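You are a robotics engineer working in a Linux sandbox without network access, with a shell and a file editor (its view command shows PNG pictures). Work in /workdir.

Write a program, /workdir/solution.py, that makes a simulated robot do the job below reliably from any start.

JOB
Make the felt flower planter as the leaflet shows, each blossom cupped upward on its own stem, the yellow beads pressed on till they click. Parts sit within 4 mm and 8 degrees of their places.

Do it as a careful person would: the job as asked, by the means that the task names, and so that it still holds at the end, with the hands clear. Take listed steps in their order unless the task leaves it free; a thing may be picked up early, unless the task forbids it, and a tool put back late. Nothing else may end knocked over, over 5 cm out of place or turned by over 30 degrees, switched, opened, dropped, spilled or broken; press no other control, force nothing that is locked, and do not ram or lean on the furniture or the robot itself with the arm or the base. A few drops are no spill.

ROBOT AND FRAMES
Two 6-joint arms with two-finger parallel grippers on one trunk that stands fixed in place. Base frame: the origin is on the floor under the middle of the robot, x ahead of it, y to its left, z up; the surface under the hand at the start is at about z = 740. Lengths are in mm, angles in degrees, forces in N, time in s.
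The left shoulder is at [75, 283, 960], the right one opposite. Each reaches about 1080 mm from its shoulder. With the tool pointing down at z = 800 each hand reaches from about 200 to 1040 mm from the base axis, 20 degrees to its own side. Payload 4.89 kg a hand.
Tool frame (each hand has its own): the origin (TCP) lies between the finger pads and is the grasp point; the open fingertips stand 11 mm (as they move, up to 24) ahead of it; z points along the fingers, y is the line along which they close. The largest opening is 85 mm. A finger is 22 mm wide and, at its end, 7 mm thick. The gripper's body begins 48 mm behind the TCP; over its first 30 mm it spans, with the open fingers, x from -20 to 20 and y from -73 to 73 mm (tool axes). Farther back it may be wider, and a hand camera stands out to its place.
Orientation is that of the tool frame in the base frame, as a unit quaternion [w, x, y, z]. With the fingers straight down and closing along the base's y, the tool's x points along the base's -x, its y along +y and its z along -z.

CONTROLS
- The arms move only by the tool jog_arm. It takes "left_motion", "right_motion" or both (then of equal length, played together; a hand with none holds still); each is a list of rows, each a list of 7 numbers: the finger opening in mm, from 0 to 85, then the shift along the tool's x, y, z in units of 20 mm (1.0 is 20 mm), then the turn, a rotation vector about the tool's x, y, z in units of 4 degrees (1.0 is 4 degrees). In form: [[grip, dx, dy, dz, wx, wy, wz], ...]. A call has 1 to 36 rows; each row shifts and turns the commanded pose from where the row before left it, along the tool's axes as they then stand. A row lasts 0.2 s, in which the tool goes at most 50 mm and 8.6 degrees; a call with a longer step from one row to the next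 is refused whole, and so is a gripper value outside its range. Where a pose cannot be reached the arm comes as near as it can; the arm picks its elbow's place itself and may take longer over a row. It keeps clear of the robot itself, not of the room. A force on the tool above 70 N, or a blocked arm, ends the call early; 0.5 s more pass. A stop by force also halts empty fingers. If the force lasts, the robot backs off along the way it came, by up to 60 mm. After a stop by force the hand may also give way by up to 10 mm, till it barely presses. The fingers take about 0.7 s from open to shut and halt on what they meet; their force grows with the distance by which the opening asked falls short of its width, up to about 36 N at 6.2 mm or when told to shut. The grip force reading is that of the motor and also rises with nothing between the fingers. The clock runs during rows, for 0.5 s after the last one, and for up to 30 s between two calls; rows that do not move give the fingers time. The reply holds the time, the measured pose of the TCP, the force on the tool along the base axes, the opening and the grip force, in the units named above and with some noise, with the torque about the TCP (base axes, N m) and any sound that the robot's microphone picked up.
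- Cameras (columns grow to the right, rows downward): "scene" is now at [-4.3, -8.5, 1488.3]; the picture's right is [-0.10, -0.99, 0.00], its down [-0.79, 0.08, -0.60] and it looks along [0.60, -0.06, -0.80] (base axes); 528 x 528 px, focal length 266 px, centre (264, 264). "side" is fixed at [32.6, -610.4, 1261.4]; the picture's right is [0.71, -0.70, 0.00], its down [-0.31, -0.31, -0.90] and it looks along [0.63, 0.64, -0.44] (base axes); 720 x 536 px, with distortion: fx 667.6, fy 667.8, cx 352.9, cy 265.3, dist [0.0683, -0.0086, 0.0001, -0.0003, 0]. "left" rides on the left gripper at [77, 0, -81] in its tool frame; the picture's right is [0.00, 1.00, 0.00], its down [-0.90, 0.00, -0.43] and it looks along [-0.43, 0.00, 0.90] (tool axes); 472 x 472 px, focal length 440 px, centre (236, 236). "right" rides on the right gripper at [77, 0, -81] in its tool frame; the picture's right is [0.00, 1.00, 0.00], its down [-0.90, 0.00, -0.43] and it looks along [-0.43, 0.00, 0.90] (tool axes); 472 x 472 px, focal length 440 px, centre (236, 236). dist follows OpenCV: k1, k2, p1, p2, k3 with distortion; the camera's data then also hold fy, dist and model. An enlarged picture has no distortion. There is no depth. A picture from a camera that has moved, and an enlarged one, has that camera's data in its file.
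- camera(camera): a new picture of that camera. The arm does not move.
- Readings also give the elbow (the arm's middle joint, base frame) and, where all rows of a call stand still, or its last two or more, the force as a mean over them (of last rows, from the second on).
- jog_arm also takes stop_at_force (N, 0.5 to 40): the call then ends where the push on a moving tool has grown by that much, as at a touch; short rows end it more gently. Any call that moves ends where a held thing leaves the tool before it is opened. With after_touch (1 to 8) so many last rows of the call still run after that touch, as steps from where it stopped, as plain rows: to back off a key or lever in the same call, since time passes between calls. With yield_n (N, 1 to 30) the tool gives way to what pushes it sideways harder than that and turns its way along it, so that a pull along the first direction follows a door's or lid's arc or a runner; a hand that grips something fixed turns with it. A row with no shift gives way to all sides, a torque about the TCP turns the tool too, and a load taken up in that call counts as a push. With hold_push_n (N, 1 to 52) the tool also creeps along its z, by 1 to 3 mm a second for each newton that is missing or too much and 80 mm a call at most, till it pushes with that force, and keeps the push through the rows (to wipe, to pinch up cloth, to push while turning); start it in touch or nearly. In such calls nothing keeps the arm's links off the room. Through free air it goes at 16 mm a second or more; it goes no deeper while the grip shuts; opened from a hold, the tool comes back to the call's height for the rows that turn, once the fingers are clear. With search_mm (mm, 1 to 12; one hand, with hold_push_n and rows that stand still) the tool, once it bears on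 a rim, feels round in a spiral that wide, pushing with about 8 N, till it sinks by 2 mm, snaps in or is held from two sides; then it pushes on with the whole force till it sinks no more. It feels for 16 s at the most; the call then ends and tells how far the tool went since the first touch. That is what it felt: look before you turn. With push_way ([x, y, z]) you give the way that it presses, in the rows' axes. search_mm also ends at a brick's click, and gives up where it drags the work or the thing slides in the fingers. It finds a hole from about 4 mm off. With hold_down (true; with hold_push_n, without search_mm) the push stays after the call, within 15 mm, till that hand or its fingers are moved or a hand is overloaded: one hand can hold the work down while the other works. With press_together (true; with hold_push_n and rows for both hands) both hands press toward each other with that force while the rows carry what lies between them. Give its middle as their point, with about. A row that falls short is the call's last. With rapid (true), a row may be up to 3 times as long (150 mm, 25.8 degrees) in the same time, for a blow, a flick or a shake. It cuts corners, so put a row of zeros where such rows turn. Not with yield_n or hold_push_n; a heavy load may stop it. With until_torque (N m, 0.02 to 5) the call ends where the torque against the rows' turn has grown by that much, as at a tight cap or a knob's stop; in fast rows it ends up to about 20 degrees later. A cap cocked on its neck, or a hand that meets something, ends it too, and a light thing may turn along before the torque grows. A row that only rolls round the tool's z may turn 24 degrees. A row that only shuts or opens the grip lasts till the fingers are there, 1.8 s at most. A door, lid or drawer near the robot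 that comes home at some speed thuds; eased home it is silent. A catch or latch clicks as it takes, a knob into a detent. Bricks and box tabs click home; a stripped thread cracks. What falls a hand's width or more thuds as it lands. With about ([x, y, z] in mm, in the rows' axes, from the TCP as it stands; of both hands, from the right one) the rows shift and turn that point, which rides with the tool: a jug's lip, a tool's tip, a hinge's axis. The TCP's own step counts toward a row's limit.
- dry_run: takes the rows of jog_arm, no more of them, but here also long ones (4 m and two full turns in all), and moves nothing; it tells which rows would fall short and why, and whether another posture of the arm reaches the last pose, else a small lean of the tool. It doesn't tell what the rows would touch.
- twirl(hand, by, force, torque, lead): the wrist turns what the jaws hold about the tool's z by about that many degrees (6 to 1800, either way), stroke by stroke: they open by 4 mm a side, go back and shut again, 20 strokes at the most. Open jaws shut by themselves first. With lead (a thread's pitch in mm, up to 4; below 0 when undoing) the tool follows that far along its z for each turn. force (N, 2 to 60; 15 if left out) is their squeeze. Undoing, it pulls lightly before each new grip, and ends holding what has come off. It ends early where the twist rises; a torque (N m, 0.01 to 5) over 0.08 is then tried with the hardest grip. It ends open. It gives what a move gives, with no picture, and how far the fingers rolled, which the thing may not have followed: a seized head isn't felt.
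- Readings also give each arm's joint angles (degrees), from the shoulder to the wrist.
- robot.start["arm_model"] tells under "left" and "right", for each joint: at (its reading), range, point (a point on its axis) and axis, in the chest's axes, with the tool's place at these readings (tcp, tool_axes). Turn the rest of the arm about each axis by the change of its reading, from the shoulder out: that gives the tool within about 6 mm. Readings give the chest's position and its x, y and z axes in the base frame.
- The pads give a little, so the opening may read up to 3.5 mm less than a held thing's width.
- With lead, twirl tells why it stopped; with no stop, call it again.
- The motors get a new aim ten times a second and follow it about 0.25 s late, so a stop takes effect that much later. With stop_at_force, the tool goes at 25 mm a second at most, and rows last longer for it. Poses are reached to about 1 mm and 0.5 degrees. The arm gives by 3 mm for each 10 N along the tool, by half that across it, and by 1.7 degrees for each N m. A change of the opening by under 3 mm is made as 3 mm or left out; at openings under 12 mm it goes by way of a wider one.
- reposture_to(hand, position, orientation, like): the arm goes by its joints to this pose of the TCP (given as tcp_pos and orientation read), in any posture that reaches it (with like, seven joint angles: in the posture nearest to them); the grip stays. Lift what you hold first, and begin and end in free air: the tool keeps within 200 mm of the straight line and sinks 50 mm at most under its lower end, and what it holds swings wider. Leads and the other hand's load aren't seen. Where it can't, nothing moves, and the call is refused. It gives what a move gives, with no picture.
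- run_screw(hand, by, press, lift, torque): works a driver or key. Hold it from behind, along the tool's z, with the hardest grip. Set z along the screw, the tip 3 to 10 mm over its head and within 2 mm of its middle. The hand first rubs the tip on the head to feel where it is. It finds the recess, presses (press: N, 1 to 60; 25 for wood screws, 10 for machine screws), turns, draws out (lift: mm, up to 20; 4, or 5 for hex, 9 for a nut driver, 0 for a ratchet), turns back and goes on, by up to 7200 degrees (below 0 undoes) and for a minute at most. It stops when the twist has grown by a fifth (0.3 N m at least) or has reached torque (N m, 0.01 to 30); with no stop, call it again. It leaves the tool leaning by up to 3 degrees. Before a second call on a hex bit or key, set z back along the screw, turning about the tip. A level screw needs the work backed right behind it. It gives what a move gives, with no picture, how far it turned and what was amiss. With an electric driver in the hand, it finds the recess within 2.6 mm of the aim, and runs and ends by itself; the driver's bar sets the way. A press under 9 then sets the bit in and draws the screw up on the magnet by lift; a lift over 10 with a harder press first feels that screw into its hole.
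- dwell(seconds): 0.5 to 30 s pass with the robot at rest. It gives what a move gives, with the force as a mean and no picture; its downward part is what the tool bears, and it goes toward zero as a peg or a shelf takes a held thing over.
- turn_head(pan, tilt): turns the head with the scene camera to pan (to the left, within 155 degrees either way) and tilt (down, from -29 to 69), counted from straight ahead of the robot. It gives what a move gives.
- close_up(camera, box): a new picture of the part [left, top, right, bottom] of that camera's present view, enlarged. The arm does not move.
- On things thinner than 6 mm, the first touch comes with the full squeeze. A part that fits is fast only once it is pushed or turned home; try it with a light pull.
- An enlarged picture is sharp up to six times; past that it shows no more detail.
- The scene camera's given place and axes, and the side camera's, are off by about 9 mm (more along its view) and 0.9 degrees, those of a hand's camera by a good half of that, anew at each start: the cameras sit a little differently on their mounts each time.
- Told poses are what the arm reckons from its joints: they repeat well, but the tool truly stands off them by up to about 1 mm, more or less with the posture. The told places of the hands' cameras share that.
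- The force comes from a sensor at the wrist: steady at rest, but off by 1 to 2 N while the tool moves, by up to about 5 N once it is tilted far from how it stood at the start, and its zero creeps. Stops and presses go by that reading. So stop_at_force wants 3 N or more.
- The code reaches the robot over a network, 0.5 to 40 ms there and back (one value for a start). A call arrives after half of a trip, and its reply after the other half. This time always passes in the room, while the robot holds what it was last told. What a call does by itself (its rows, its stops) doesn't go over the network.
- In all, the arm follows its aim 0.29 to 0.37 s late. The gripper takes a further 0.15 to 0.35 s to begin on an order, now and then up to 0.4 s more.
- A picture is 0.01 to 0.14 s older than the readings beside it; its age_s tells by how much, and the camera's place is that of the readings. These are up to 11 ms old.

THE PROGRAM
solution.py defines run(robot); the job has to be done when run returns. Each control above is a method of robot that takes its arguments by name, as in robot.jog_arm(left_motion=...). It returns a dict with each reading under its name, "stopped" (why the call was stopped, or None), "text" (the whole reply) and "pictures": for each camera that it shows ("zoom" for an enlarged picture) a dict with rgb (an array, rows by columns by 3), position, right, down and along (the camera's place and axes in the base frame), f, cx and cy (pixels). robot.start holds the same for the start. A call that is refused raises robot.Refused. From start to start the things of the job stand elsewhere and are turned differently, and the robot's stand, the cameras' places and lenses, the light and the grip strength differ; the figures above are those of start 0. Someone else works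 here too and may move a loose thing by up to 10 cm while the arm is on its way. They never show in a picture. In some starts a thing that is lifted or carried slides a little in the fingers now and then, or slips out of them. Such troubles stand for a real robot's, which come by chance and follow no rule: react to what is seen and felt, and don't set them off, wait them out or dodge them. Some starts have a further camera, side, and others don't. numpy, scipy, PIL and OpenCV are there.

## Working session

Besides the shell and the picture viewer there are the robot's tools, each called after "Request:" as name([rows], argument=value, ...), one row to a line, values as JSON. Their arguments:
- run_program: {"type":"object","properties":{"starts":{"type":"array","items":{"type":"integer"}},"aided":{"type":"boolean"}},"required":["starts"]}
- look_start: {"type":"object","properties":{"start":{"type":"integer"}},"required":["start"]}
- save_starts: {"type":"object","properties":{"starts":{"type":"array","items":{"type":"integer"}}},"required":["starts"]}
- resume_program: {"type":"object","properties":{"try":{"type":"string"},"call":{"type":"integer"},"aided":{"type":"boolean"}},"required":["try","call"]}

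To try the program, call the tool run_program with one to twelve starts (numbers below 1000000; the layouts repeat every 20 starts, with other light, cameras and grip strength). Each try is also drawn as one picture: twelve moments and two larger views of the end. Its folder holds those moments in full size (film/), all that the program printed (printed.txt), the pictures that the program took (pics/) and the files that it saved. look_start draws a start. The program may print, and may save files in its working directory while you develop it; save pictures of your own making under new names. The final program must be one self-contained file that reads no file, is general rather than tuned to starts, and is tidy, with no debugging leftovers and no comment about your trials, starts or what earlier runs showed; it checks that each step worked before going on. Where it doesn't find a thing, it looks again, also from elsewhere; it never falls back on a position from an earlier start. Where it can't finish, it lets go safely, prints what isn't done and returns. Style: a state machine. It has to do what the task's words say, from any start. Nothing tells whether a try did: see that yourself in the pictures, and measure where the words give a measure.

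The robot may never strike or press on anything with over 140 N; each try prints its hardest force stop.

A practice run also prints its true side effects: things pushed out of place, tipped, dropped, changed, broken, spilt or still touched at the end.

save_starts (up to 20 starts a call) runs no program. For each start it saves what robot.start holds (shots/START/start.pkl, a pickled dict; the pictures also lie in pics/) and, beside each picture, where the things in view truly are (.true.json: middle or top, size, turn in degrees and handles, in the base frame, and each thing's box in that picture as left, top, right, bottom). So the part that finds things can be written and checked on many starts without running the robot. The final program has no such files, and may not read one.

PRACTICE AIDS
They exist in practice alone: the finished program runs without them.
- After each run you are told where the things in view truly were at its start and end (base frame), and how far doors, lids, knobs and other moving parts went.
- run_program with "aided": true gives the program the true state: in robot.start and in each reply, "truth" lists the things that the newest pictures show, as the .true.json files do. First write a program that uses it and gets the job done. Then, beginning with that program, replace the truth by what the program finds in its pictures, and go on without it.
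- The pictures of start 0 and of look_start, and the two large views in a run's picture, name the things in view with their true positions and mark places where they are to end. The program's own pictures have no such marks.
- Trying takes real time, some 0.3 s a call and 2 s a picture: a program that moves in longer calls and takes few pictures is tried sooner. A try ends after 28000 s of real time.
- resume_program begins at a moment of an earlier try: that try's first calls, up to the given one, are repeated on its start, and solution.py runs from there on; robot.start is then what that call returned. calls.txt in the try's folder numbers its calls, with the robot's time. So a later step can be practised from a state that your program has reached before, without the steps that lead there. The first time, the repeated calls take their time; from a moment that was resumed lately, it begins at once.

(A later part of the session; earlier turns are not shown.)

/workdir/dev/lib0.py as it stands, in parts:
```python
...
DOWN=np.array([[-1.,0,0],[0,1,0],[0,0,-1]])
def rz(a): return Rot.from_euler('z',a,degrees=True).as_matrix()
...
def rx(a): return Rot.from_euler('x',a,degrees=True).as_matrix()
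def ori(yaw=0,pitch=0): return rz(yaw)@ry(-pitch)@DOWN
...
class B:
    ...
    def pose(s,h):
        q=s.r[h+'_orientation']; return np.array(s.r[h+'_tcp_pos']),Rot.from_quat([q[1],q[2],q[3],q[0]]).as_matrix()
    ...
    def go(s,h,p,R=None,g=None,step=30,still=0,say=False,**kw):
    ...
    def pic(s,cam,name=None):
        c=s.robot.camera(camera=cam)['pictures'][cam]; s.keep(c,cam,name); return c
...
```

Request:
run_program(starts=[0])

```text
start 0: the program ran to its end; ended at 22 s after 32 calls; force stops 0; side effects: none; picture: runs/005_start0/film.png
truly, at the start (base frame, mm): short stem middle [690.0, 260.0, 802.0], turned -90.0 degrees; felt leaf middle [690.0, 40.0, 786.0], turned -90.0 degrees; large purple blossom middle [520.0, 241.0, 764.0], turned -90.0 degrees; small white blossom middle [590.0, -329.0, 764.0], turned -90.0 degrees; long stem middle [690.0, 212.0, 819.0], turned -90.0 degrees; felt leaf middle [690.0, -20.0, 786.0], turned -90.0 degrees; large pink blossom middle [608.0, 241.0, 764.0], turned -90.0 degrees; small purple blossom middle [515.0, -251.0, 764.0], turned -90.0 degrees; short stem middle [690.0, 116.0, 802.0], turned -90.0 degrees; felt leaf middle [690.0, -80.0, 786.0], turned -90.0 degrees; large blue blossom middle [520.0, 153.0, 764.0], turned -90.0 degrees; small pink blossom middle [590.0, -251.0, 764.0], turned -90.0 degrees; long stem middle [690.0, 164.0, 819.0], turned -90.0 degrees; felt leaf middle [690.0, -140.0, 786.0], turned -90.0 degrees; large white blossom middle [608.0, 153.0, 764.0], turned -90.0 degrees; small blue blossom middle [515.0, -329.0, 764.0], turned -90.0 degrees
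truly, at the end (base frame, mm): short stem middle [690.0, 260.0, 802.0], turned -90.0 degrees; felt leaf middle [690.0, 40.0, 786.0], turned -90.0 degrees; large purple blossom middle [520.0, 241.0, 764.0], turned -90.0 degrees; small white blossom middle [590.0, -329.0, 764.0], turned -90.0 degrees; long stem middle [690.0, 212.0, 819.0], turned -90.0 degrees; felt leaf middle [690.0, -20.0, 786.0], turned -90.0 degrees; large pink blossom middle [608.0, 241.0, 764.0], turned -90.0 degrees; small purple blossom middle [515.0, -251.0, 764.0], turned -90.0 degrees; short stem middle [690.0, 116.0, 802.0], turned -90.0 degrees; felt leaf middle [690.0, -80.0, 786.0], turned -90.0 degrees; large blue blossom middle [520.0, 153.0, 764.0], turned -90.0 degrees; small pink blossom middle [590.0, -251.0, 764.0], turned -90.0 degrees; long stem middle [690.0, 164.0, 819.0], turned -90.0 degrees; felt leaf middle [690.0, -140.0, 786.0], turned -90.0 degrees; large white blossom middle [608.0, 153.0, 764.0], turned -90.0 degrees; small blue blossom middle [515.0, -329.0, 764.0], turned -90.0 degrees
t=1.5 right [ 639.8 -200.5 1000.4] err [-0.2 -0.5  0.4] [-0.31  0.04 -0.19] F=[-1.3, 0.6, -2.5] open=85.1 gf=0.0 stop=None {}
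t=4.0 right [ 423.9 -244.9  909.6] err [23.9  5.1  9.6] [0.36 2.79 0.06] F=[-2.5, 3.0, -3.9] open=85.1 gf=0.1 stop=None {}
t=4.8 right [ 423.2 -244.9  906.5] err [23.2  5.1 91.5] [0.4  5.79 0.22] F=[-2.5, 3.4, -3.2] open=85.1 gf=0.1 stop=None {}
t=8.0 left [416.7 247.6 953.2] err [16.7  7.6  3.2] [-0.05  3.05  0.1 ] F=[1.5, 0.3, -1.7] open=85.1 gf=0.0 stop=None {}
t=8.8 left [417.  247.5 953. ] err [ 17.    7.5 138. ] [0.   6.05 0.  ] F=[1.1, 0.6, -2.1] open=85.1 gf=0.0 stop=None {}
t=9.8 left [417.  247.5 953. ] err [17.   7.5  3. ] [-0.05  3.2   0.1 ] F=[1.4, 0.4, -1.6] open=85.1 gf=0.0 stop=None {}
t=12.8 left [650.2 239.8 900.5] err [ 0.2 -1.2  0.5] [ 0.11 -0.32 -0.03] F=[-1.2, -0.2, 0.1] open=85.1 gf=0.1 stop=None {}
t=14.8 left [650.4 400.7 999.7] err [ 0.4  0.7 -0.3] [-0.34  0.23  0.  ] F=[0.0, -0.4, -0.8] open=85.1 gf=0.1 stop=None {}
t=15.7 right [ 423.3 -244.7  906.6] err [ 23.3   5.3 -43.4] [0.41 2.79 0.21] F=[-2.4, 2.8, -4.7] open=85.1 gf=0.1 stop=None {}
t=18.7 right [ 624.2 -251.1  899.9] err [-0.8 -0.1 -0.1] [0.14 0.15 0.09] F=[0.2, -1.6, 0.6] open=85.1 gf=0.1 stop=None {}
t=20.2 right [ 600.7 -139.2  899.5] err [ 0.7  0.8 -0.5] [-0.16  0.04 -0.2 ] F=[-0.3, -0.7, 0.2] open=85.1 gf=0.0 stop=None {}
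t=21.8 right [ 719.8 -140.7  950.9] err [-0.2 -0.7  0.9] [-0.06 -0.09  0.25] F=[-0.1, -1.0, -0.2] open=85.1 gf=0.1 stop=None {}
time: 21.8
left_tcp_pos: [650.6, 400.3, 1000.2]
left_orientation: [-0.002, 0.001, 1.0, -0.001]
left_force: [-0.8, 0.0, -0.4]
left_wrist_torque: [-0.01, -0.11, 0.0]
left_opening: 85.1
left_finger_force: 0.1
left_joint angles: [-11.2, 14.5, 0.0, 94.7, 108.9, 89.9, -11.3]
left_elbow: [166.2, 433.8, 1372.0]
right_tcp_pos: [719.8, -140.7, 950.9]
right_orientation: [-0.22, -0.002, 0.976, -0.001]
right_force: [-0.1, -1.0, -0.2]
right_wrist_torque: [0.13, -0.03, -0.02]
right_opening: 85.1
right_finger_force: 0.1
right_joint angles: [10.7, 49.0, 0.0, 45.0, 69.0, 85.6, 9.5]
right_elbow: [374.1, -354.1, 1239.0]
right joints allow a turn about the tool's z of: [160.0, -180.0]
chest position: [-0.0, 0.0, 960.1]
chest axes: [[1.0, 0.0, 0.0], [0.0, 1.0, 0.0], [0.0, 0.0, 1.0]]
head pan, tilt: [-5.9, 52.8]
```

```bash
cd /workdir; cat > dev/mont.py <<'E'
import sys,cv2,numpy as np,os
def mont(paths,out,cols=4,size=472,rot=False):
    ims=[]
    for p in paths:
        x=cv2.imread(p) if isinstance(p,str) else p
        s=size/max(x.shape[:2]); x=cv2.resize(x,None,fx=s,fy=s,interpolation=cv2.INTER_AREA if s<1 else cv2.INTER_CUBIC)
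        if rot: x=x[::-1,::-1].copy()
        y=np.zeros((size,size,3),np.uint8); y[:x.shape[0],:x.shape[1]]=x[:size,:size]
        if isinstance(p,str): cv2.putText(y,os.path.basename(p)[:-4],(4,14),0,0.5,(0,0,255),1)
        ims.append(y)
    while len(ims)%cols: ims.append(np.zeros_like(ims[0]))
    cv2.imwrite(out,np.vstack([np.hstack(ims[i:i+cols]) for i in range(0,len(ims),cols)]))
if __name__=='__main__':
    a=sys.argv[1:]; rot='-r' in a; a=[x for x in a if x!='-r']
    mont(a[2:],'/workdir/dev/m.png',int(a[0]),int(a[1]),rot)
E
cd runs/005_start0; ls; python3 ../../dev/mont.py -r 4 472 r_above.png r_final.png r_five.png r_leaflet.png r_leaf.png l_stem.png l_stemtop.png l_largetop.png r_smalltop.png r_holes.png r_leaftop.png r_top2.png
```

```text
calls.txt
film
film.png
l_large.pkl
l_large.png
l_largetop.pkl
l_largetop.png
l_side.pkl
l_side.png
l_stem.pkl
l_stem.png
l_stemtop.pkl
l_stemtop.png
l_top.pkl
l_top.png
pics
printed.txt
r_above.pkl
r_above.png
r_bead.pkl
r_bead.png
r_final.pkl
r_final.png
r_five.pkl
r_five.png
r_holes.pkl
r_holes.png
r_leaf.pkl
r_leaf.png
r_leaflet.pkl
r_leaflet.png
r_leaftop.pkl
r_leaftop.png
r_planter.pkl
r_planter.png
r_side.pkl
r_side.png
r_small.pkl
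r_small.png
r_smalltop.pkl
r_smalltop.png
r_top.pkl
r_top.png
r_top2.pkl
r_top2.png
solution.py
```

View /workdir/dev/m.png

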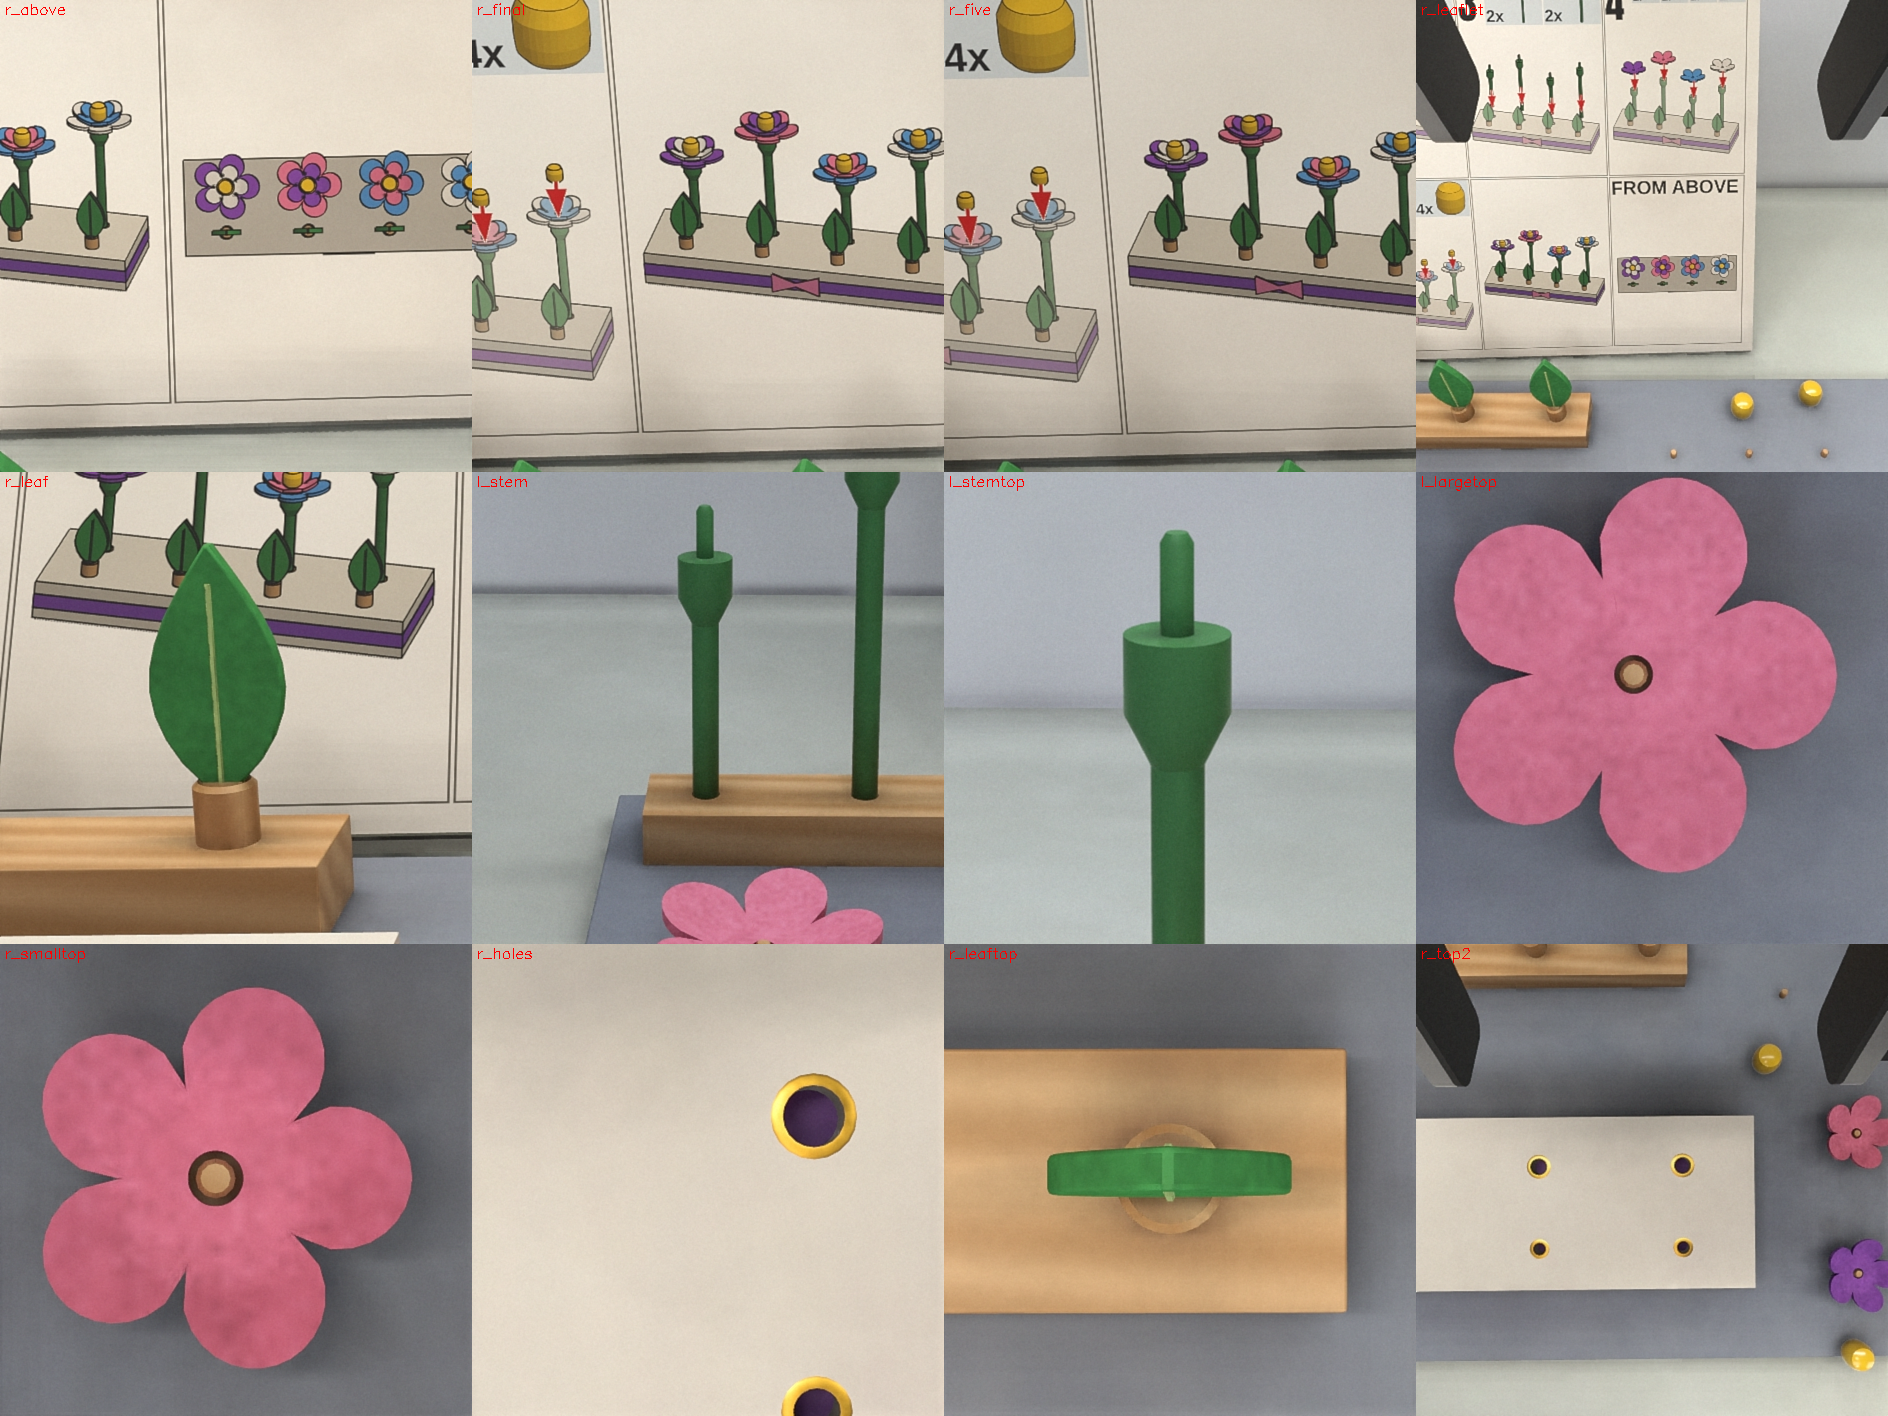

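```bash
cd /workdir/runs/005_start0; python3 - <<'E'
import cv2
x=cv2.imread('r_above.png')[::-1,::-1]
cv2.imwrite('crop.png',cv2.resize(x[120:280,180:460],None,fx=3,fy=3,interpolation=cv2.INTER_CUBIC)[::-1,::-1])
E
python3 ../../dev/mont.py -r 3 560 crop.png r_bead.png r_small.png r_planter.png l_large.png l_side.png
```

```text
(no output)
```

View /workdir/dev/m.png

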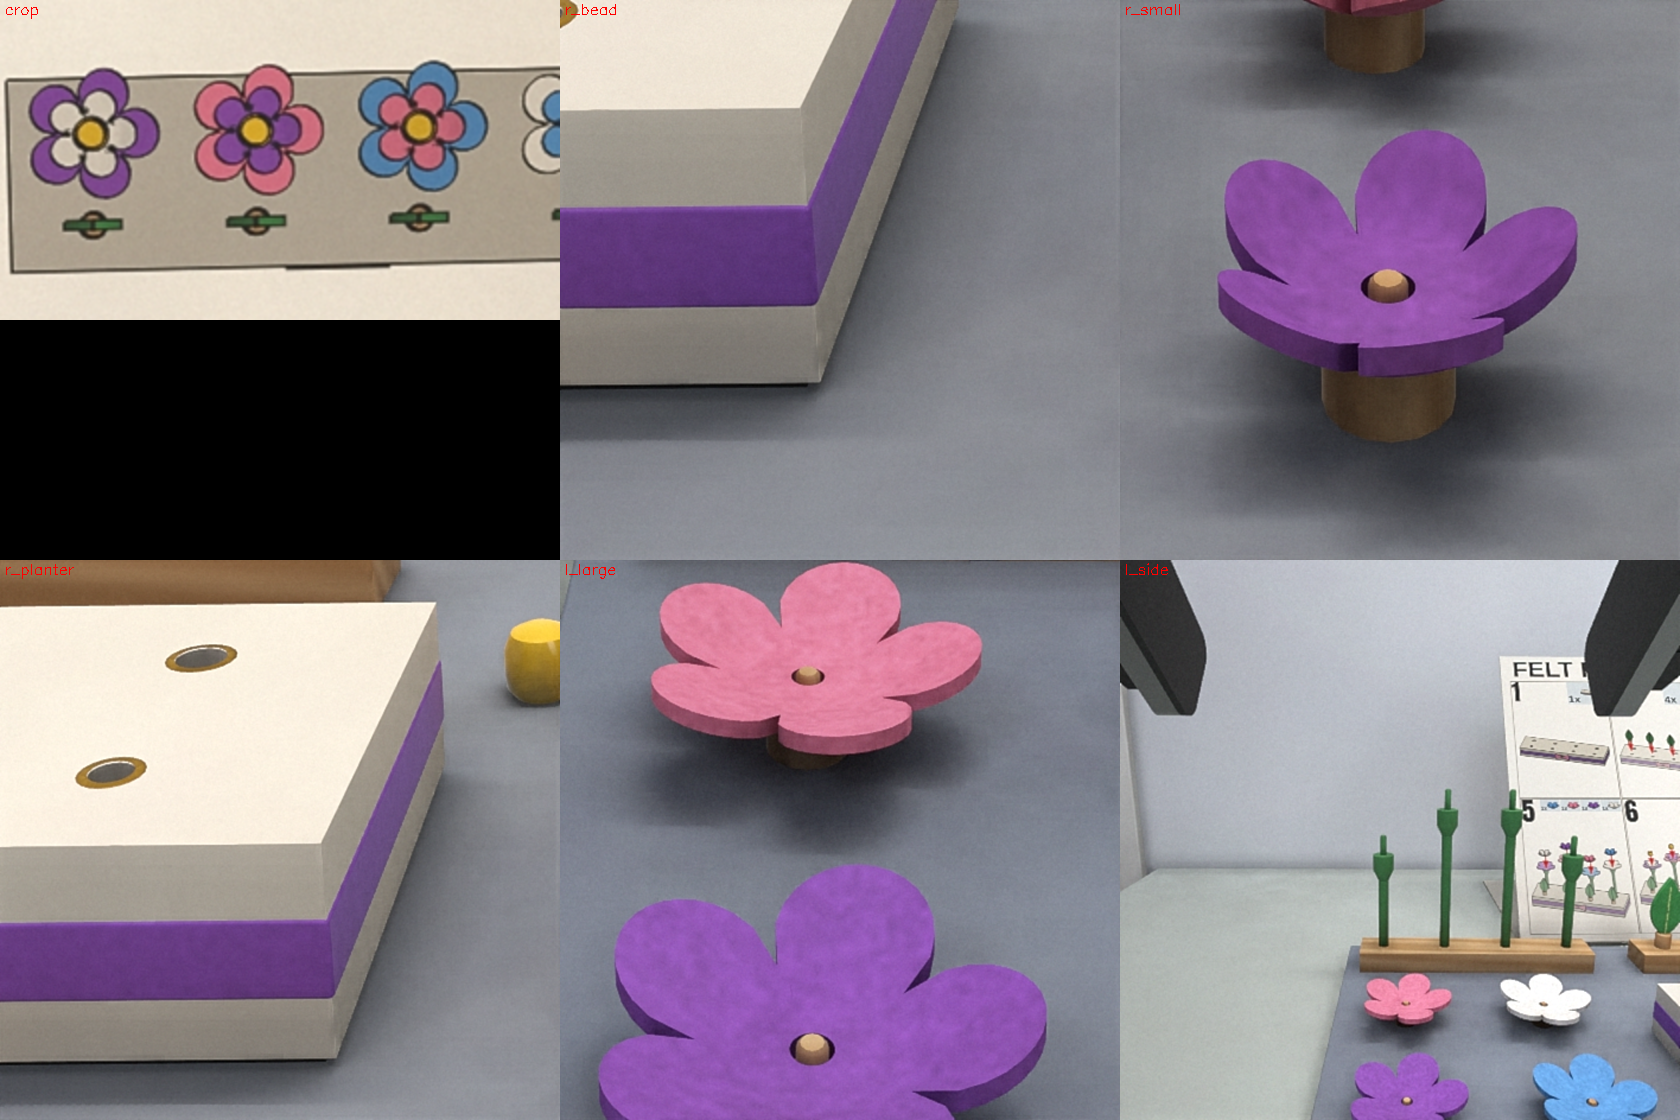

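```bash
cd /workdir; cat dev/lib0.py > solution.py; cat >> solution.py <<'E'
def run(robot):
    b=B(robot)
    b.go('left',[550,450,1000],ori(0,0))
    T=[600,-60,900]
    for i in range(4): b.go('right',T,ori(0,0),say=True)
    for d in [(.3,0,0),(.3,0,0),(0,.3,0),(0,.3,0),(0,0,-.3),(0,0,0),(0,0,0),(0,0,-5),(0,0,-5),(0,0,-20),(0,0,30)]:
        p,R=b.pose('right'); dd=R.T@np.array(d)/20
        b.r=robot.jog_arm(right_motion=[[85,*map(float,dd),0,0,0]]); print(d,np.round(b.pose('right')[0]-p,1),b.r['right_orientation'])
    p,R=b.pose('right'); b.r=robot.dwell(seconds=1); print('dwell',np.round(b.pose('right')[0]-p,1))
    k=0
    for h,o in (('right','left'),('left','right')):
        for p,yaw,pt in [((600,-50,900),0,0),((600,-50,900),60,0),((600,-50,900),120,0),((600,-50,900),-60,0),((600,-50,900),-120,0),((600,-50,1000),0,0),((620,-50,950),0,-25),((580,-50,900),0,20),((600,-150,850),0,0),((600,50,850),0,0),((600,-50,850),90,0),((600,-50,850),-90,0)]:
            b.go(h,p,ori(yaw,pt)); b.go(h,p,ori(yaw,pt),still=1); b.pic(h,f'cal_{h}_{k:02d}'); k+=1
        b.go(h,[550,-450 if h=='right' else 450,1000],ori(0,0))
    b.go('right',[550,-100,900],ori(0,0))
    b.go('left',[550,150,950],ori(-90,45),say=True)
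    b.go('left',[550,80,950],ori(-90,64.5),say=True)
    b.go('right',[550,-130,950],ori(0,0),say=True)
    b.pic('left','g_side')
    b.go('right',[550,-130,950],ori(90,0),say=True)
    for g in (85,55,37,15,0):
        b.go('right',[550,-130,950],ori(90,0),g=g,still=5,say=True); b.pic('left',f'g_{g}')
    b.pic('right','g_own')
    b.go('left',[550,400,1000],ori(0,0))
    b.go('right',[420,-200,800],ori(0,0)); b.go('right',[420,-200,750],ori(0,0),stop_at_force=4,say=True); print(b.r['text'])
    b.go('right',[420,-200,830]); b.go('right',[490,-100,800],ori(0,0)); b.go('right',[490,-100,750],ori(0,0),stop_at_force=4,say=True)
    b.go('right',[490,-100,830]); b.go('right',[570,-50,830],ori(0,0)); b.go('right',[570,-50,770],ori(0,0),stop_at_force=4,say=True)
    b.go('right',[570,-50,900])
    print(robot.dry_run(right_motion=[[0,0,40,0,0,0,0]]))
E
```

```text
(no output)
```

Request:
run_program(starts=[0])

```text
start 0: the program ran to its end; ended at 163 s after 119 calls; force stops 0; side effects: none; picture: runs/006_start0/film.png
truly, at the start (base frame, mm): short stem middle [690.0, 260.0, 802.0], turned -90.0 degrees; felt leaf middle [690.0, 40.0, 786.0], turned -90.0 degrees; large purple blossom middle [520.0, 241.0, 764.0], turned -90.0 degrees; small white blossom middle [590.0, -329.0, 764.0], turned -90.0 degrees; long stem middle [690.0, 212.0, 819.0], turned -90.0 degrees; felt leaf middle [690.0, -20.0, 786.0], turned -90.0 degrees; large pink blossom middle [608.0, 241.0, 764.0], turned -90.0 degrees; small purple blossom middle [515.0, -251.0, 764.0], turned -90.0 degrees; short stem middle [690.0, 116.0, 802.0], turned -90.0 degrees; felt leaf middle [690.0, -80.0, 786.0], turned -90.0 degrees; large blue blossom middle [520.0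, 153.0, 764.0], turned -90.0 degrees; small pink blossom middle [590.0, -251.0, 764.0], turned -90.0 degrees; long stem middle [690.0, 164.0, 819.0], turned -90.0 degrees; felt leaf middle [690.0, -140.0, 786.0], turned -90.0 degrees; large white blossom middle [608.0, 153.0, 764.0], turned -90.0 degrees; small blue blossom middle [515.0, -329.0, 764.0], turned -90.0 degrees
truly, at the end (base frame, mm): short stem middle [690.0, 260.0, 802.0], turned -90.0 degrees; felt leaf middle [690.0, 40.0, 786.0], turned -90.0 degrees; large purple blossom middle [520.0, 241.0, 764.0], turned -90.0 degrees; small white blossom middle [590.0, -329.0, 764.0], turned -90.0 degrees; long stem middle [690.0, 212.0, 819.0], turned -90.0 degrees; felt leaf middle [690.0, -20.0, 786.0], turned -90.0 degrees; large pink blossom middle [608.0, 241.0, 764.0], turned -90.0 degrees; small purple blossom middle [515.0, -251.0, 764.0], turned -90.0 degrees; short stem middle [690.0, 116.0, 802.0], turned -90.0 degrees; felt leaf middle [690.0, -80.0, 786.0], turned -90.0 degrees; large blue blossom middle [520.0, 153.0, 764.0], turned -90.0 degrees; small pink blossom middle [590.0, -251.0, 764.0], turned -90.0 degrees; long stem middle [690.0, 164.0, 819.0], turned -90.0 degrees; felt leaf middle [690.0, -140.0, 786.0], turned -90.0 degrees; large white blossom middle [608.0, 153.0, 764.0], turned -90.0 degrees; small blue blossom middle [515.0, -329.0, 764.0], turned -90.0 degrees
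-0.24  0.08  0.16] F=[0.1, -0.9, -0.2] open=37.2 gf=0.0 stop=None {}
t=141.3 right [ 550.  -129.8  949.9] err [ 0.   0.2 -0.1] [ 0.32 -0.    0.16] F=[0.1, -0.8, 0.0] open=15.2 gf=0.0 stop=None {}
t=143.2 right [ 550.  -130.1  949.9] err [ 0.  -0.1 -0.1] [-0.08  0.08 -0.4 ] F=[-0.2, -0.3, -0.9] open=0.0 gf=26.6 stop=None {}
t=152.8 right [ 420.2 -199.7  763.8] err [ 0.2  0.3 13.8] [0.11 0.   0.23] F=[-0.4, -0.7, 0.2] open=0.0 gf=26.7 stop=stopped in row 2 (right hand): the force on the tool changed by as much as was asked; the commanded pose now lies on the row's line, as far along as the tool got {}
time: 152.8
left_tcp_pos: [549.9, 399.7, 999.5]
left_orientation: [-0.001, 0.001, 1.0, -0.002]
left_force: [-1.4, -0.7, -0.3]
left_wrist_torque: [0.07, -0.22, 0.01]
left_opening: 85.1
left_finger_force: 0.0
left_joint angles: [-13.6, 1.0, 0.0, 110.4, 111.2, 89.8, -13.7]
left_elbow: [69.1, 415.0, 1385.0]
right_tcp_pos: [420.2, -199.7, 763.8]
right_orientation: [0.0, -0.002, 1.0, 0.001]
right_force: [-0.4, -0.7, 0.2]
right_wrist_torque: [0.1, -0.08, 0.02]
right_opening: 0.0
right_finger_force: 26.7
right_joint angles: [12.9, 18.8, 0.0, 136.6, 155.4, 89.9, 12.7]
right_elbow: [192.1, -383.0, 1362.1]
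right joints allow a turn about the tool's z of: [160.0, -180.0]
chest position: [-0.0, 0.0, 960.1]
chest axes: [[1.0, 0.0, 0.0], [0.0, 1.0, 0.0], [0.0, 0.0, 1.0]]
head pan, tilt: [-5.9, 52.8]
stopped in row 2 (right hand): the force on the tool changed by as much as was asked; the commanded pose now lies on the row's line, as far along as the tool got
t=157.6 right [ 489.8 -100.4  773. ] err [-0.2 -0.4 23. ] [0.11 0.   0.23] F=[-0.1, -0.2, -0.1] open=0.0 gf=27.3 stop=stopped in row 2 (right hand): the force on the tool changed by as much as was asked; the commanded pose now lies on the row's line, as far along as the tool got {}
t=161.9 right [570.  -50.3 807.1] err [ 0.  -0.3 37.1] [0.11 0.   0.23] F=[0.7, -0.8, 0.8] open=0.0 gf=26.9 stop=stopped in row 2 (right hand): the force on the tool changed by as much as was asked; the commanded pose now lies on the row's line, as far along as the tool got {}
{'stopped': None, 'text': 'right hand would fall short: row 1 (row 1: the arm would meet the other arm; short by 460.0 mm and 0.0 degrees; no clear posture reaches the last pose from here)', 'right hand would fall short': 'row 1 (row 1: the arm would meet the other arm; short by 460.0 mm and 0.0 degrees; no clear posture reaches the last pose from here)', 'pictures': {}}
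```

```bash
cd /workdir/runs/006_start0; python3 ../../dev/mont.py -r 4 472 g_side.png g_85.png g_55.png g_37.png g_15.png g_0.png g_own.png cal_right_01.png
```

```text
(no output)
```

View /workdir/dev/m.png

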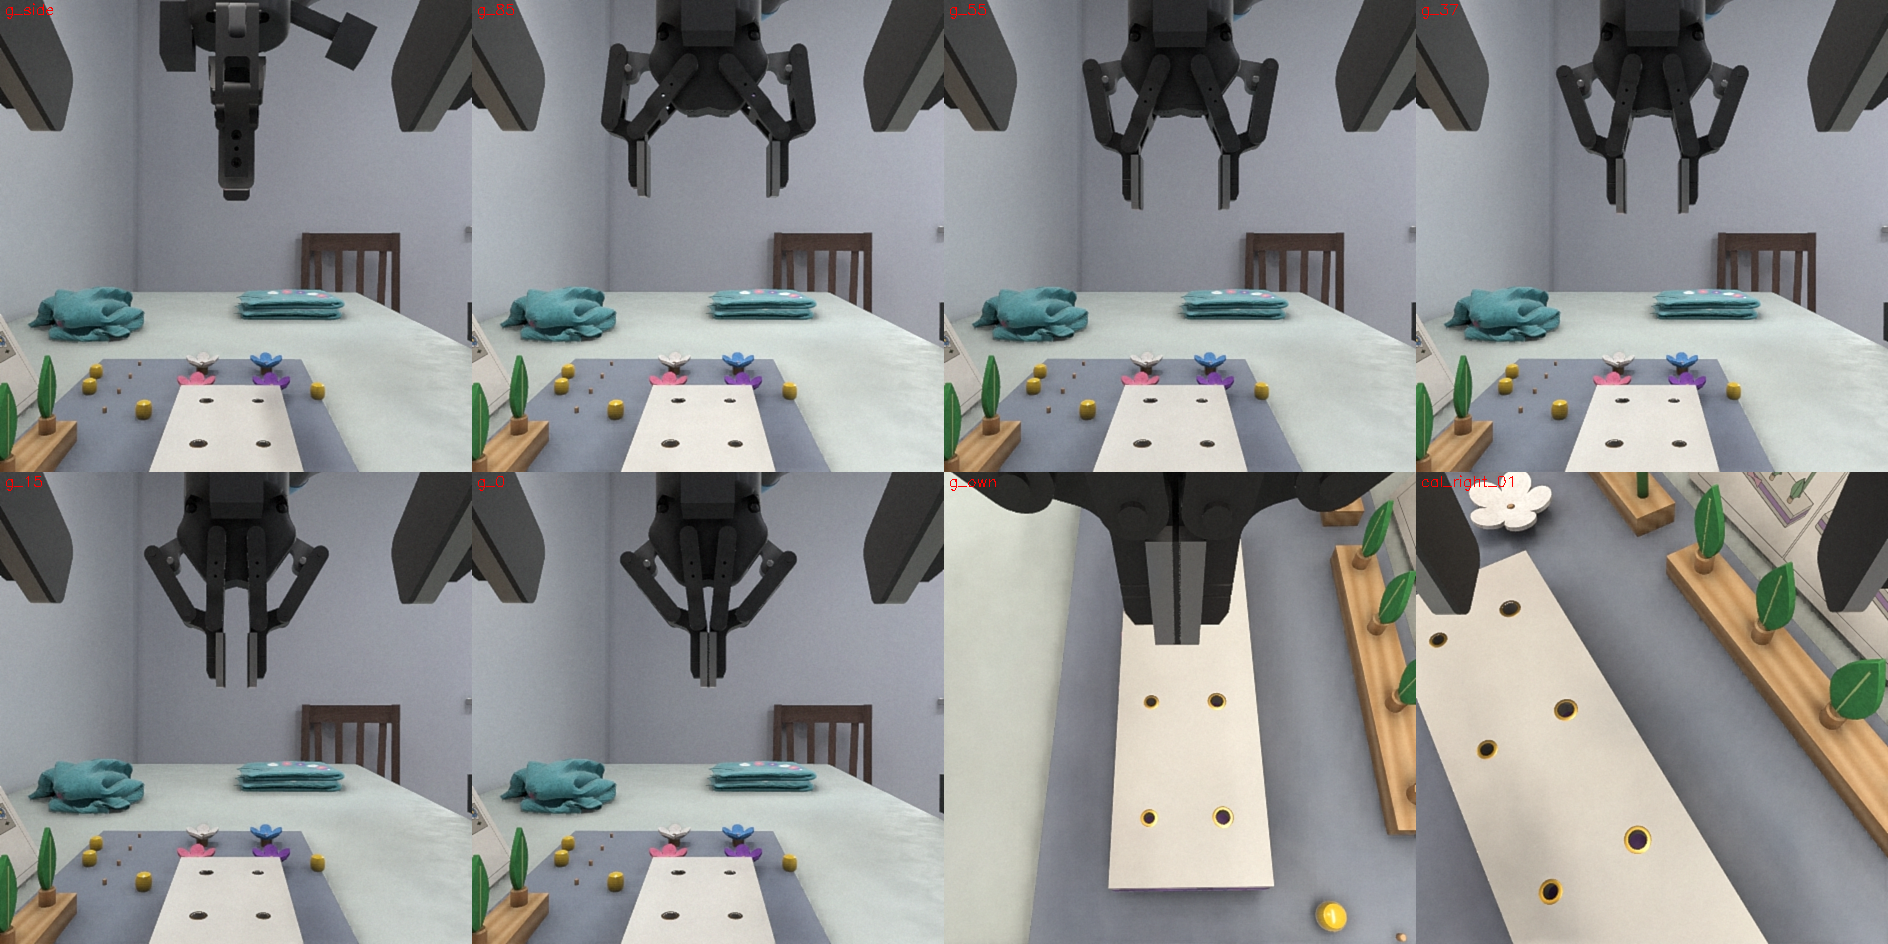

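```bash
cd /workdir/runs/006_start0; head -24 printed.txt | cut -c1-170; head -40 calls.txt | tr '\n' ';'; ls -l --time-style=full-iso cal_right_0[0-3].png cal_left_23.png g_*.png solution.py printed.txt| cut -c30-
```

```text
t=4.3 right [600.4 -59.7 900.1] err [0.4 0.3 0.1] [-0.11  0.    0.  ] F=[-0.2, -0.7, -0.2] open=85.1 gf=0.1 stop=None {}
t=5.1 right [600.4 -59.8 900. ] err [0.4 0.2 0. ] [0. 0. 0.] F=[0.1, -0.7, -0.5] open=85.1 gf=0.1 stop=None {}
t=5.9 right [599.1 -60.8 899.8] err [-0.9 -0.8 -0.2] [0. 0. 0.] F=[0.7, -0.3, -0.6] open=85.1 gf=0.1 stop=None {}
t=6.7 right [600.3 -59.8 900.1] err [0.3 0.2 0.1] [0. 0. 0.] F=[0.8, -0.1, -0.7] open=85.1 gf=0.2 stop=None {}
(0.3, 0, 0) [-0.1  0.1  0. ] [0.0, 0.0, 1.0, 0.0]
(0.3, 0, 0) [ 0.  -0.1  0. ] [0.0, 0.0, 1.0, 0.0]
(0, 0.3, 0) [0. 0. 0.] [0.0, 0.0, 1.0, 0.0]
(0, 0.3, 0) [1.1 1.  0. ] [0.0, 0.0, 1.0, 0.0]
(0, 0, -0.3) [ 0.  -0.1  0. ] [0.0, 0.0, 1.0, 0.0]
(0, 0, 0) [0.  0.1 0. ] [0.0, 0.0, 1.0, 0.0]
(0, 0, 0) [0. 0. 0.] [0.0, 0.0, 1.0, 0.0]
(0, 0, -5) [-0.6  0.  -5.2] [0.0, 0.0, 1.0, 0.0]
(0, 0, -5) [ 0.7 -0.1 -4.8] [0.0, 0.0, 1.0, 0.0]
(0, 0, -20) [ -0.1   0.2 -19.8] [0.0, 0.0, 1.0, 0.0]
(0, 0, 30) [-0.2 -0.1 29.4] [0.0, 0.0, 1.0, 0.0]
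dwell [-0.3  0.1  0.1]
t=128.6 left [549.9 150.1 949.1] err [-0.1  0.1 -0.9] [0.18 0.11 0.04] F=[0.6, 0.8, -1.9] open=85.1 gf=0.2 stop=None {}
t=129.8 left [550.6  79.7 950.7] err [ 0.6 -0.3  0.7] [ 0.09 -0.13 -0.21] F=[1.1, 0.7, -2.1] open=85.1 gf=0.1 stop=None {}
t=130.8 right [ 549.9 -129.4  950.9] err [-0.1  0.6  0.9] [ 0.11 -0.34  0.  ] F=[-0.2, 0.1, -0.8] open=85.1 gf=0.0 stop=None {}
t=134.0 right [ 550.2 -129.4  948.8] err [ 0.2  0.6 -1.2] [-0.08  0.08  0.16] F=[-0.7, 0.2, -0.4] open=85.1 gf=0.1 stop=None {}
t=135.8 right [ 550.  -129.4  950. ] err [0.  0.6 0. ] [-0.08  0.08  0.16] F=[-0.7, 0.3, 0.1] open=85.1 gf=0.1 stop=None {}
t=137.7 right [ 550.  -130.9  950. ] err [ 0.  -0.9  0. ] [-0.24  0.08 -0.32] F=[-0.4, -0.4, -0.8] open=55.2 gf=0.2 stop=None {}
t=139.5 right [ 550.  -129.7  949.9] err [ 0.   0.3 -0.1] [-0.24  0.08  0.16] F=[0.1, -0.9, -0.2] open=37.2 gf=0.0 stop=None {}
t=141.3 right [ 550.  -129.8  949.9] err [ 0.   0.2 -0.1] [ 0.32 -0.    0.16] F=[0.1, -0.8, 0.0] open=15.2 gf=0.0 stop=None {}
1 2.1 s jog_arm;2 4.3 s jog_arm;3 5.1 s jog_arm;4 5.9 s jog_arm;5 6.7 s jog_arm;6 7.5 s jog_arm;7 8.3 s jog_arm;8 9.1 s jog_arm;9 9.9 s jog_arm;10 10.8 s jog_arm;11 11.6 s jog_arm;12 12.4 s jog_arm;13 13.2 s jog_arm;14 14.0 s jog_arm;15 14.8 s jog_arm;16 15.6 s jog_arm;17 17.1 s dwell;18 17.9 s jog_arm;19 18.9 s jog_arm;20 18.9 s camera;21 21.4 s jog_arm;22 22.4 s jog_arm;23 22.4 s camera;24 24.8 s jog_arm;25 25.8 s jog_arm;26 25.8 s camera;27 31.7 s jog_arm;28 32.7 s jog_arm;29 32.7 s camera;30 35.1 s jog_arm;31 36.1 s jog_arm;32 36.1 s camera;33 40.4 s jog_arm;34 41.4 s jog_arm;35 41.4 s camera;36 42.8 s jog_arm;37 43.8 s jog_arm;38 43.8 s camera;39 45.8 s jog_arm;40 46.9 s jog_arm;92 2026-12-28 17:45:00.821683727 +0000 cal_left_23.png
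26 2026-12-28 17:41:56.865683727 +0000 cal_right_00.png
79 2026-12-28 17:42:03.185683727 +0000 cal_right_01.png
19 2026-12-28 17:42:09.661683727 +0000 cal_right_02.png
77 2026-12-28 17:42:21.901683727 +0000 cal_right_03.png
53 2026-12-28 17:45:52.609683727 +0000 g_0.png
95 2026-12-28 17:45:48.069683727 +0000 g_15.png
29 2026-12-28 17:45:44.325683727 +0000 g_37.png
69 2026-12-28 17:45:40.685683727 +0000 g_55.png
41 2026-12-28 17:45:36.869683727 +0000 g_85.png
84 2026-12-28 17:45:53.169683727 +0000 g_own.png
80 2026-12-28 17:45:25.941683727 +0000 g_side.png
20 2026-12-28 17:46:48.091279404 +0000 printed.txt
85 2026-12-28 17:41:23.142694168 +0000 solution.py
```

```bash
cd /workdir; cat dev/lib0.py > solution.py; cat >> solution.py <<'E'
def run(robot):
    b=B(robot); h='right'
    cp,cR=b.pose(h); log=[]
    def mv(p,R=None,tag='',n=None,still=0):
        nonlocal cp,cR
        R=cR if R is None else R; p=np.array(p,float)
        rows=b.rows(cp,cR,p,R,85,step=30 if n is None else np.linalg.norm(p-cp)/n+1e-6)+[[85,0,0,0,0,0,0]]*still
        b.r=robot.jog_arm(right_motion=rows); cp,cR=p,R
        q,Q=b.pose(h)
        log.append((tag,p,R,q,Q,b.r['right_joint angles'],b.r['time']))
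    T=np.array([600,-60,900.])
    mv(T,DOWN,'go')
    for ax in range(3):
        for i in range(12): mv(cp+np.eye(3)[ax]*.25,tag='ramp%d'%ax)
    rng=np.random.default_rng(0)
    for i in range(10): mv(T+rng.uniform(-6,6,3),tag='rand')
    for i in range(8): mv(T+rng.uniform(-40,40,3),tag='big')
    for i in range(6): mv(T+rng.uniform(-6,6,3),tag='slow',n=5,still=2)
    for i in range(8): mv(cp,rz(.15)@cR,tag='rz')
    for i in range(8): mv(cp,rx(.15)@cR,tag='rx')
    pickle.dump(log,open('log.pkl','wb'))
E
```

```text
(no output)
```

Request:
run_program(starts=[0])

```text
start 0: the program ran to its end; ended at 73 s after 77 calls; force stops 0; side effects: none; picture: runs/007_start0/film.png
truly, at the start (base frame, mm): short stem middle [690.0, 260.0, 802.0], turned -90.0 degrees; felt leaf middle [690.0, 40.0, 786.0], turned -90.0 degrees; large purple blossom middle [520.0, 241.0, 764.0], turned -90.0 degrees; small white blossom middle [590.0, -329.0, 764.0], turned -90.0 degrees; long stem middle [690.0, 212.0, 819.0], turned -90.0 degrees; felt leaf middle [690.0, -20.0, 786.0], turned -90.0 degrees; large pink blossom middle [608.0, 241.0, 764.0], turned -90.0 degrees; small purple blossom middle [515.0, -251.0, 764.0], turned -90.0 degrees; short stem middle [690.0, 116.0, 802.0], turned -90.0 degrees; felt leaf middle [690.0, -80.0, 786.0], turned -90.0 degrees; large blue blossom middle [520.0, 153.0, 764.0], turned -90.0 degrees; small pink blossom middle [590.0, -251.0, 764.0], turned -90.0 degrees; long stem middle [690.0, 164.0, 819.0], turned -90.0 degrees; felt leaf middle [690.0, -140.0, 786.0], turned -90.0 degrees; large white blossom middle [608.0, 153.0, 764.0], turned -90.0 degrees; small blue blossom middle [515.0, -329.0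, 764.0], turned -90.0 degrees
truly, at the end (base frame, mm): short stem middle [690.0, 260.0, 802.0], turned -90.0 degrees; felt leaf middle [690.0, 40.0, 786.0], turned -90.0 degrees; large purple blossom middle [520.0, 241.0, 764.0], turned -90.0 degrees; small white blossom middle [590.0, -329.0, 764.0], turned -90.0 degrees; long stem middle [690.0, 212.0, 819.0], turned -90.0 degrees; felt leaf middle [690.0, -20.0, 786.0], turned -90.0 degrees; large pink blossom middle [608.0, 241.0, 764.0], turned -90.0 degrees; small purple blossom middle [515.0, -251.0, 764.0], turned -90.0 degrees; short stem middle [690.0, 116.0, 802.0], turned -90.0 degrees; felt leaf middle [690.0, -80.0, 786.0], turned -90.0 degrees; large blue blossom middle [520.0, 153.0, 764.0], turned -90.0 degrees; small pink blossom middle [590.0, -251.0, 764.0], turned -90.0 degrees; long stem middle [690.0, 164.0, 819.0], turned -90.0 degrees; felt leaf middle [690.0, -140.0, 786.0], turned -90.0 degrees; large white blossom middle [608.0, 153.0, 764.0], turned -90.0 degrees; small blue blossom middle [515.0, -329.0, 764.0], turned -90.0 degrees
```

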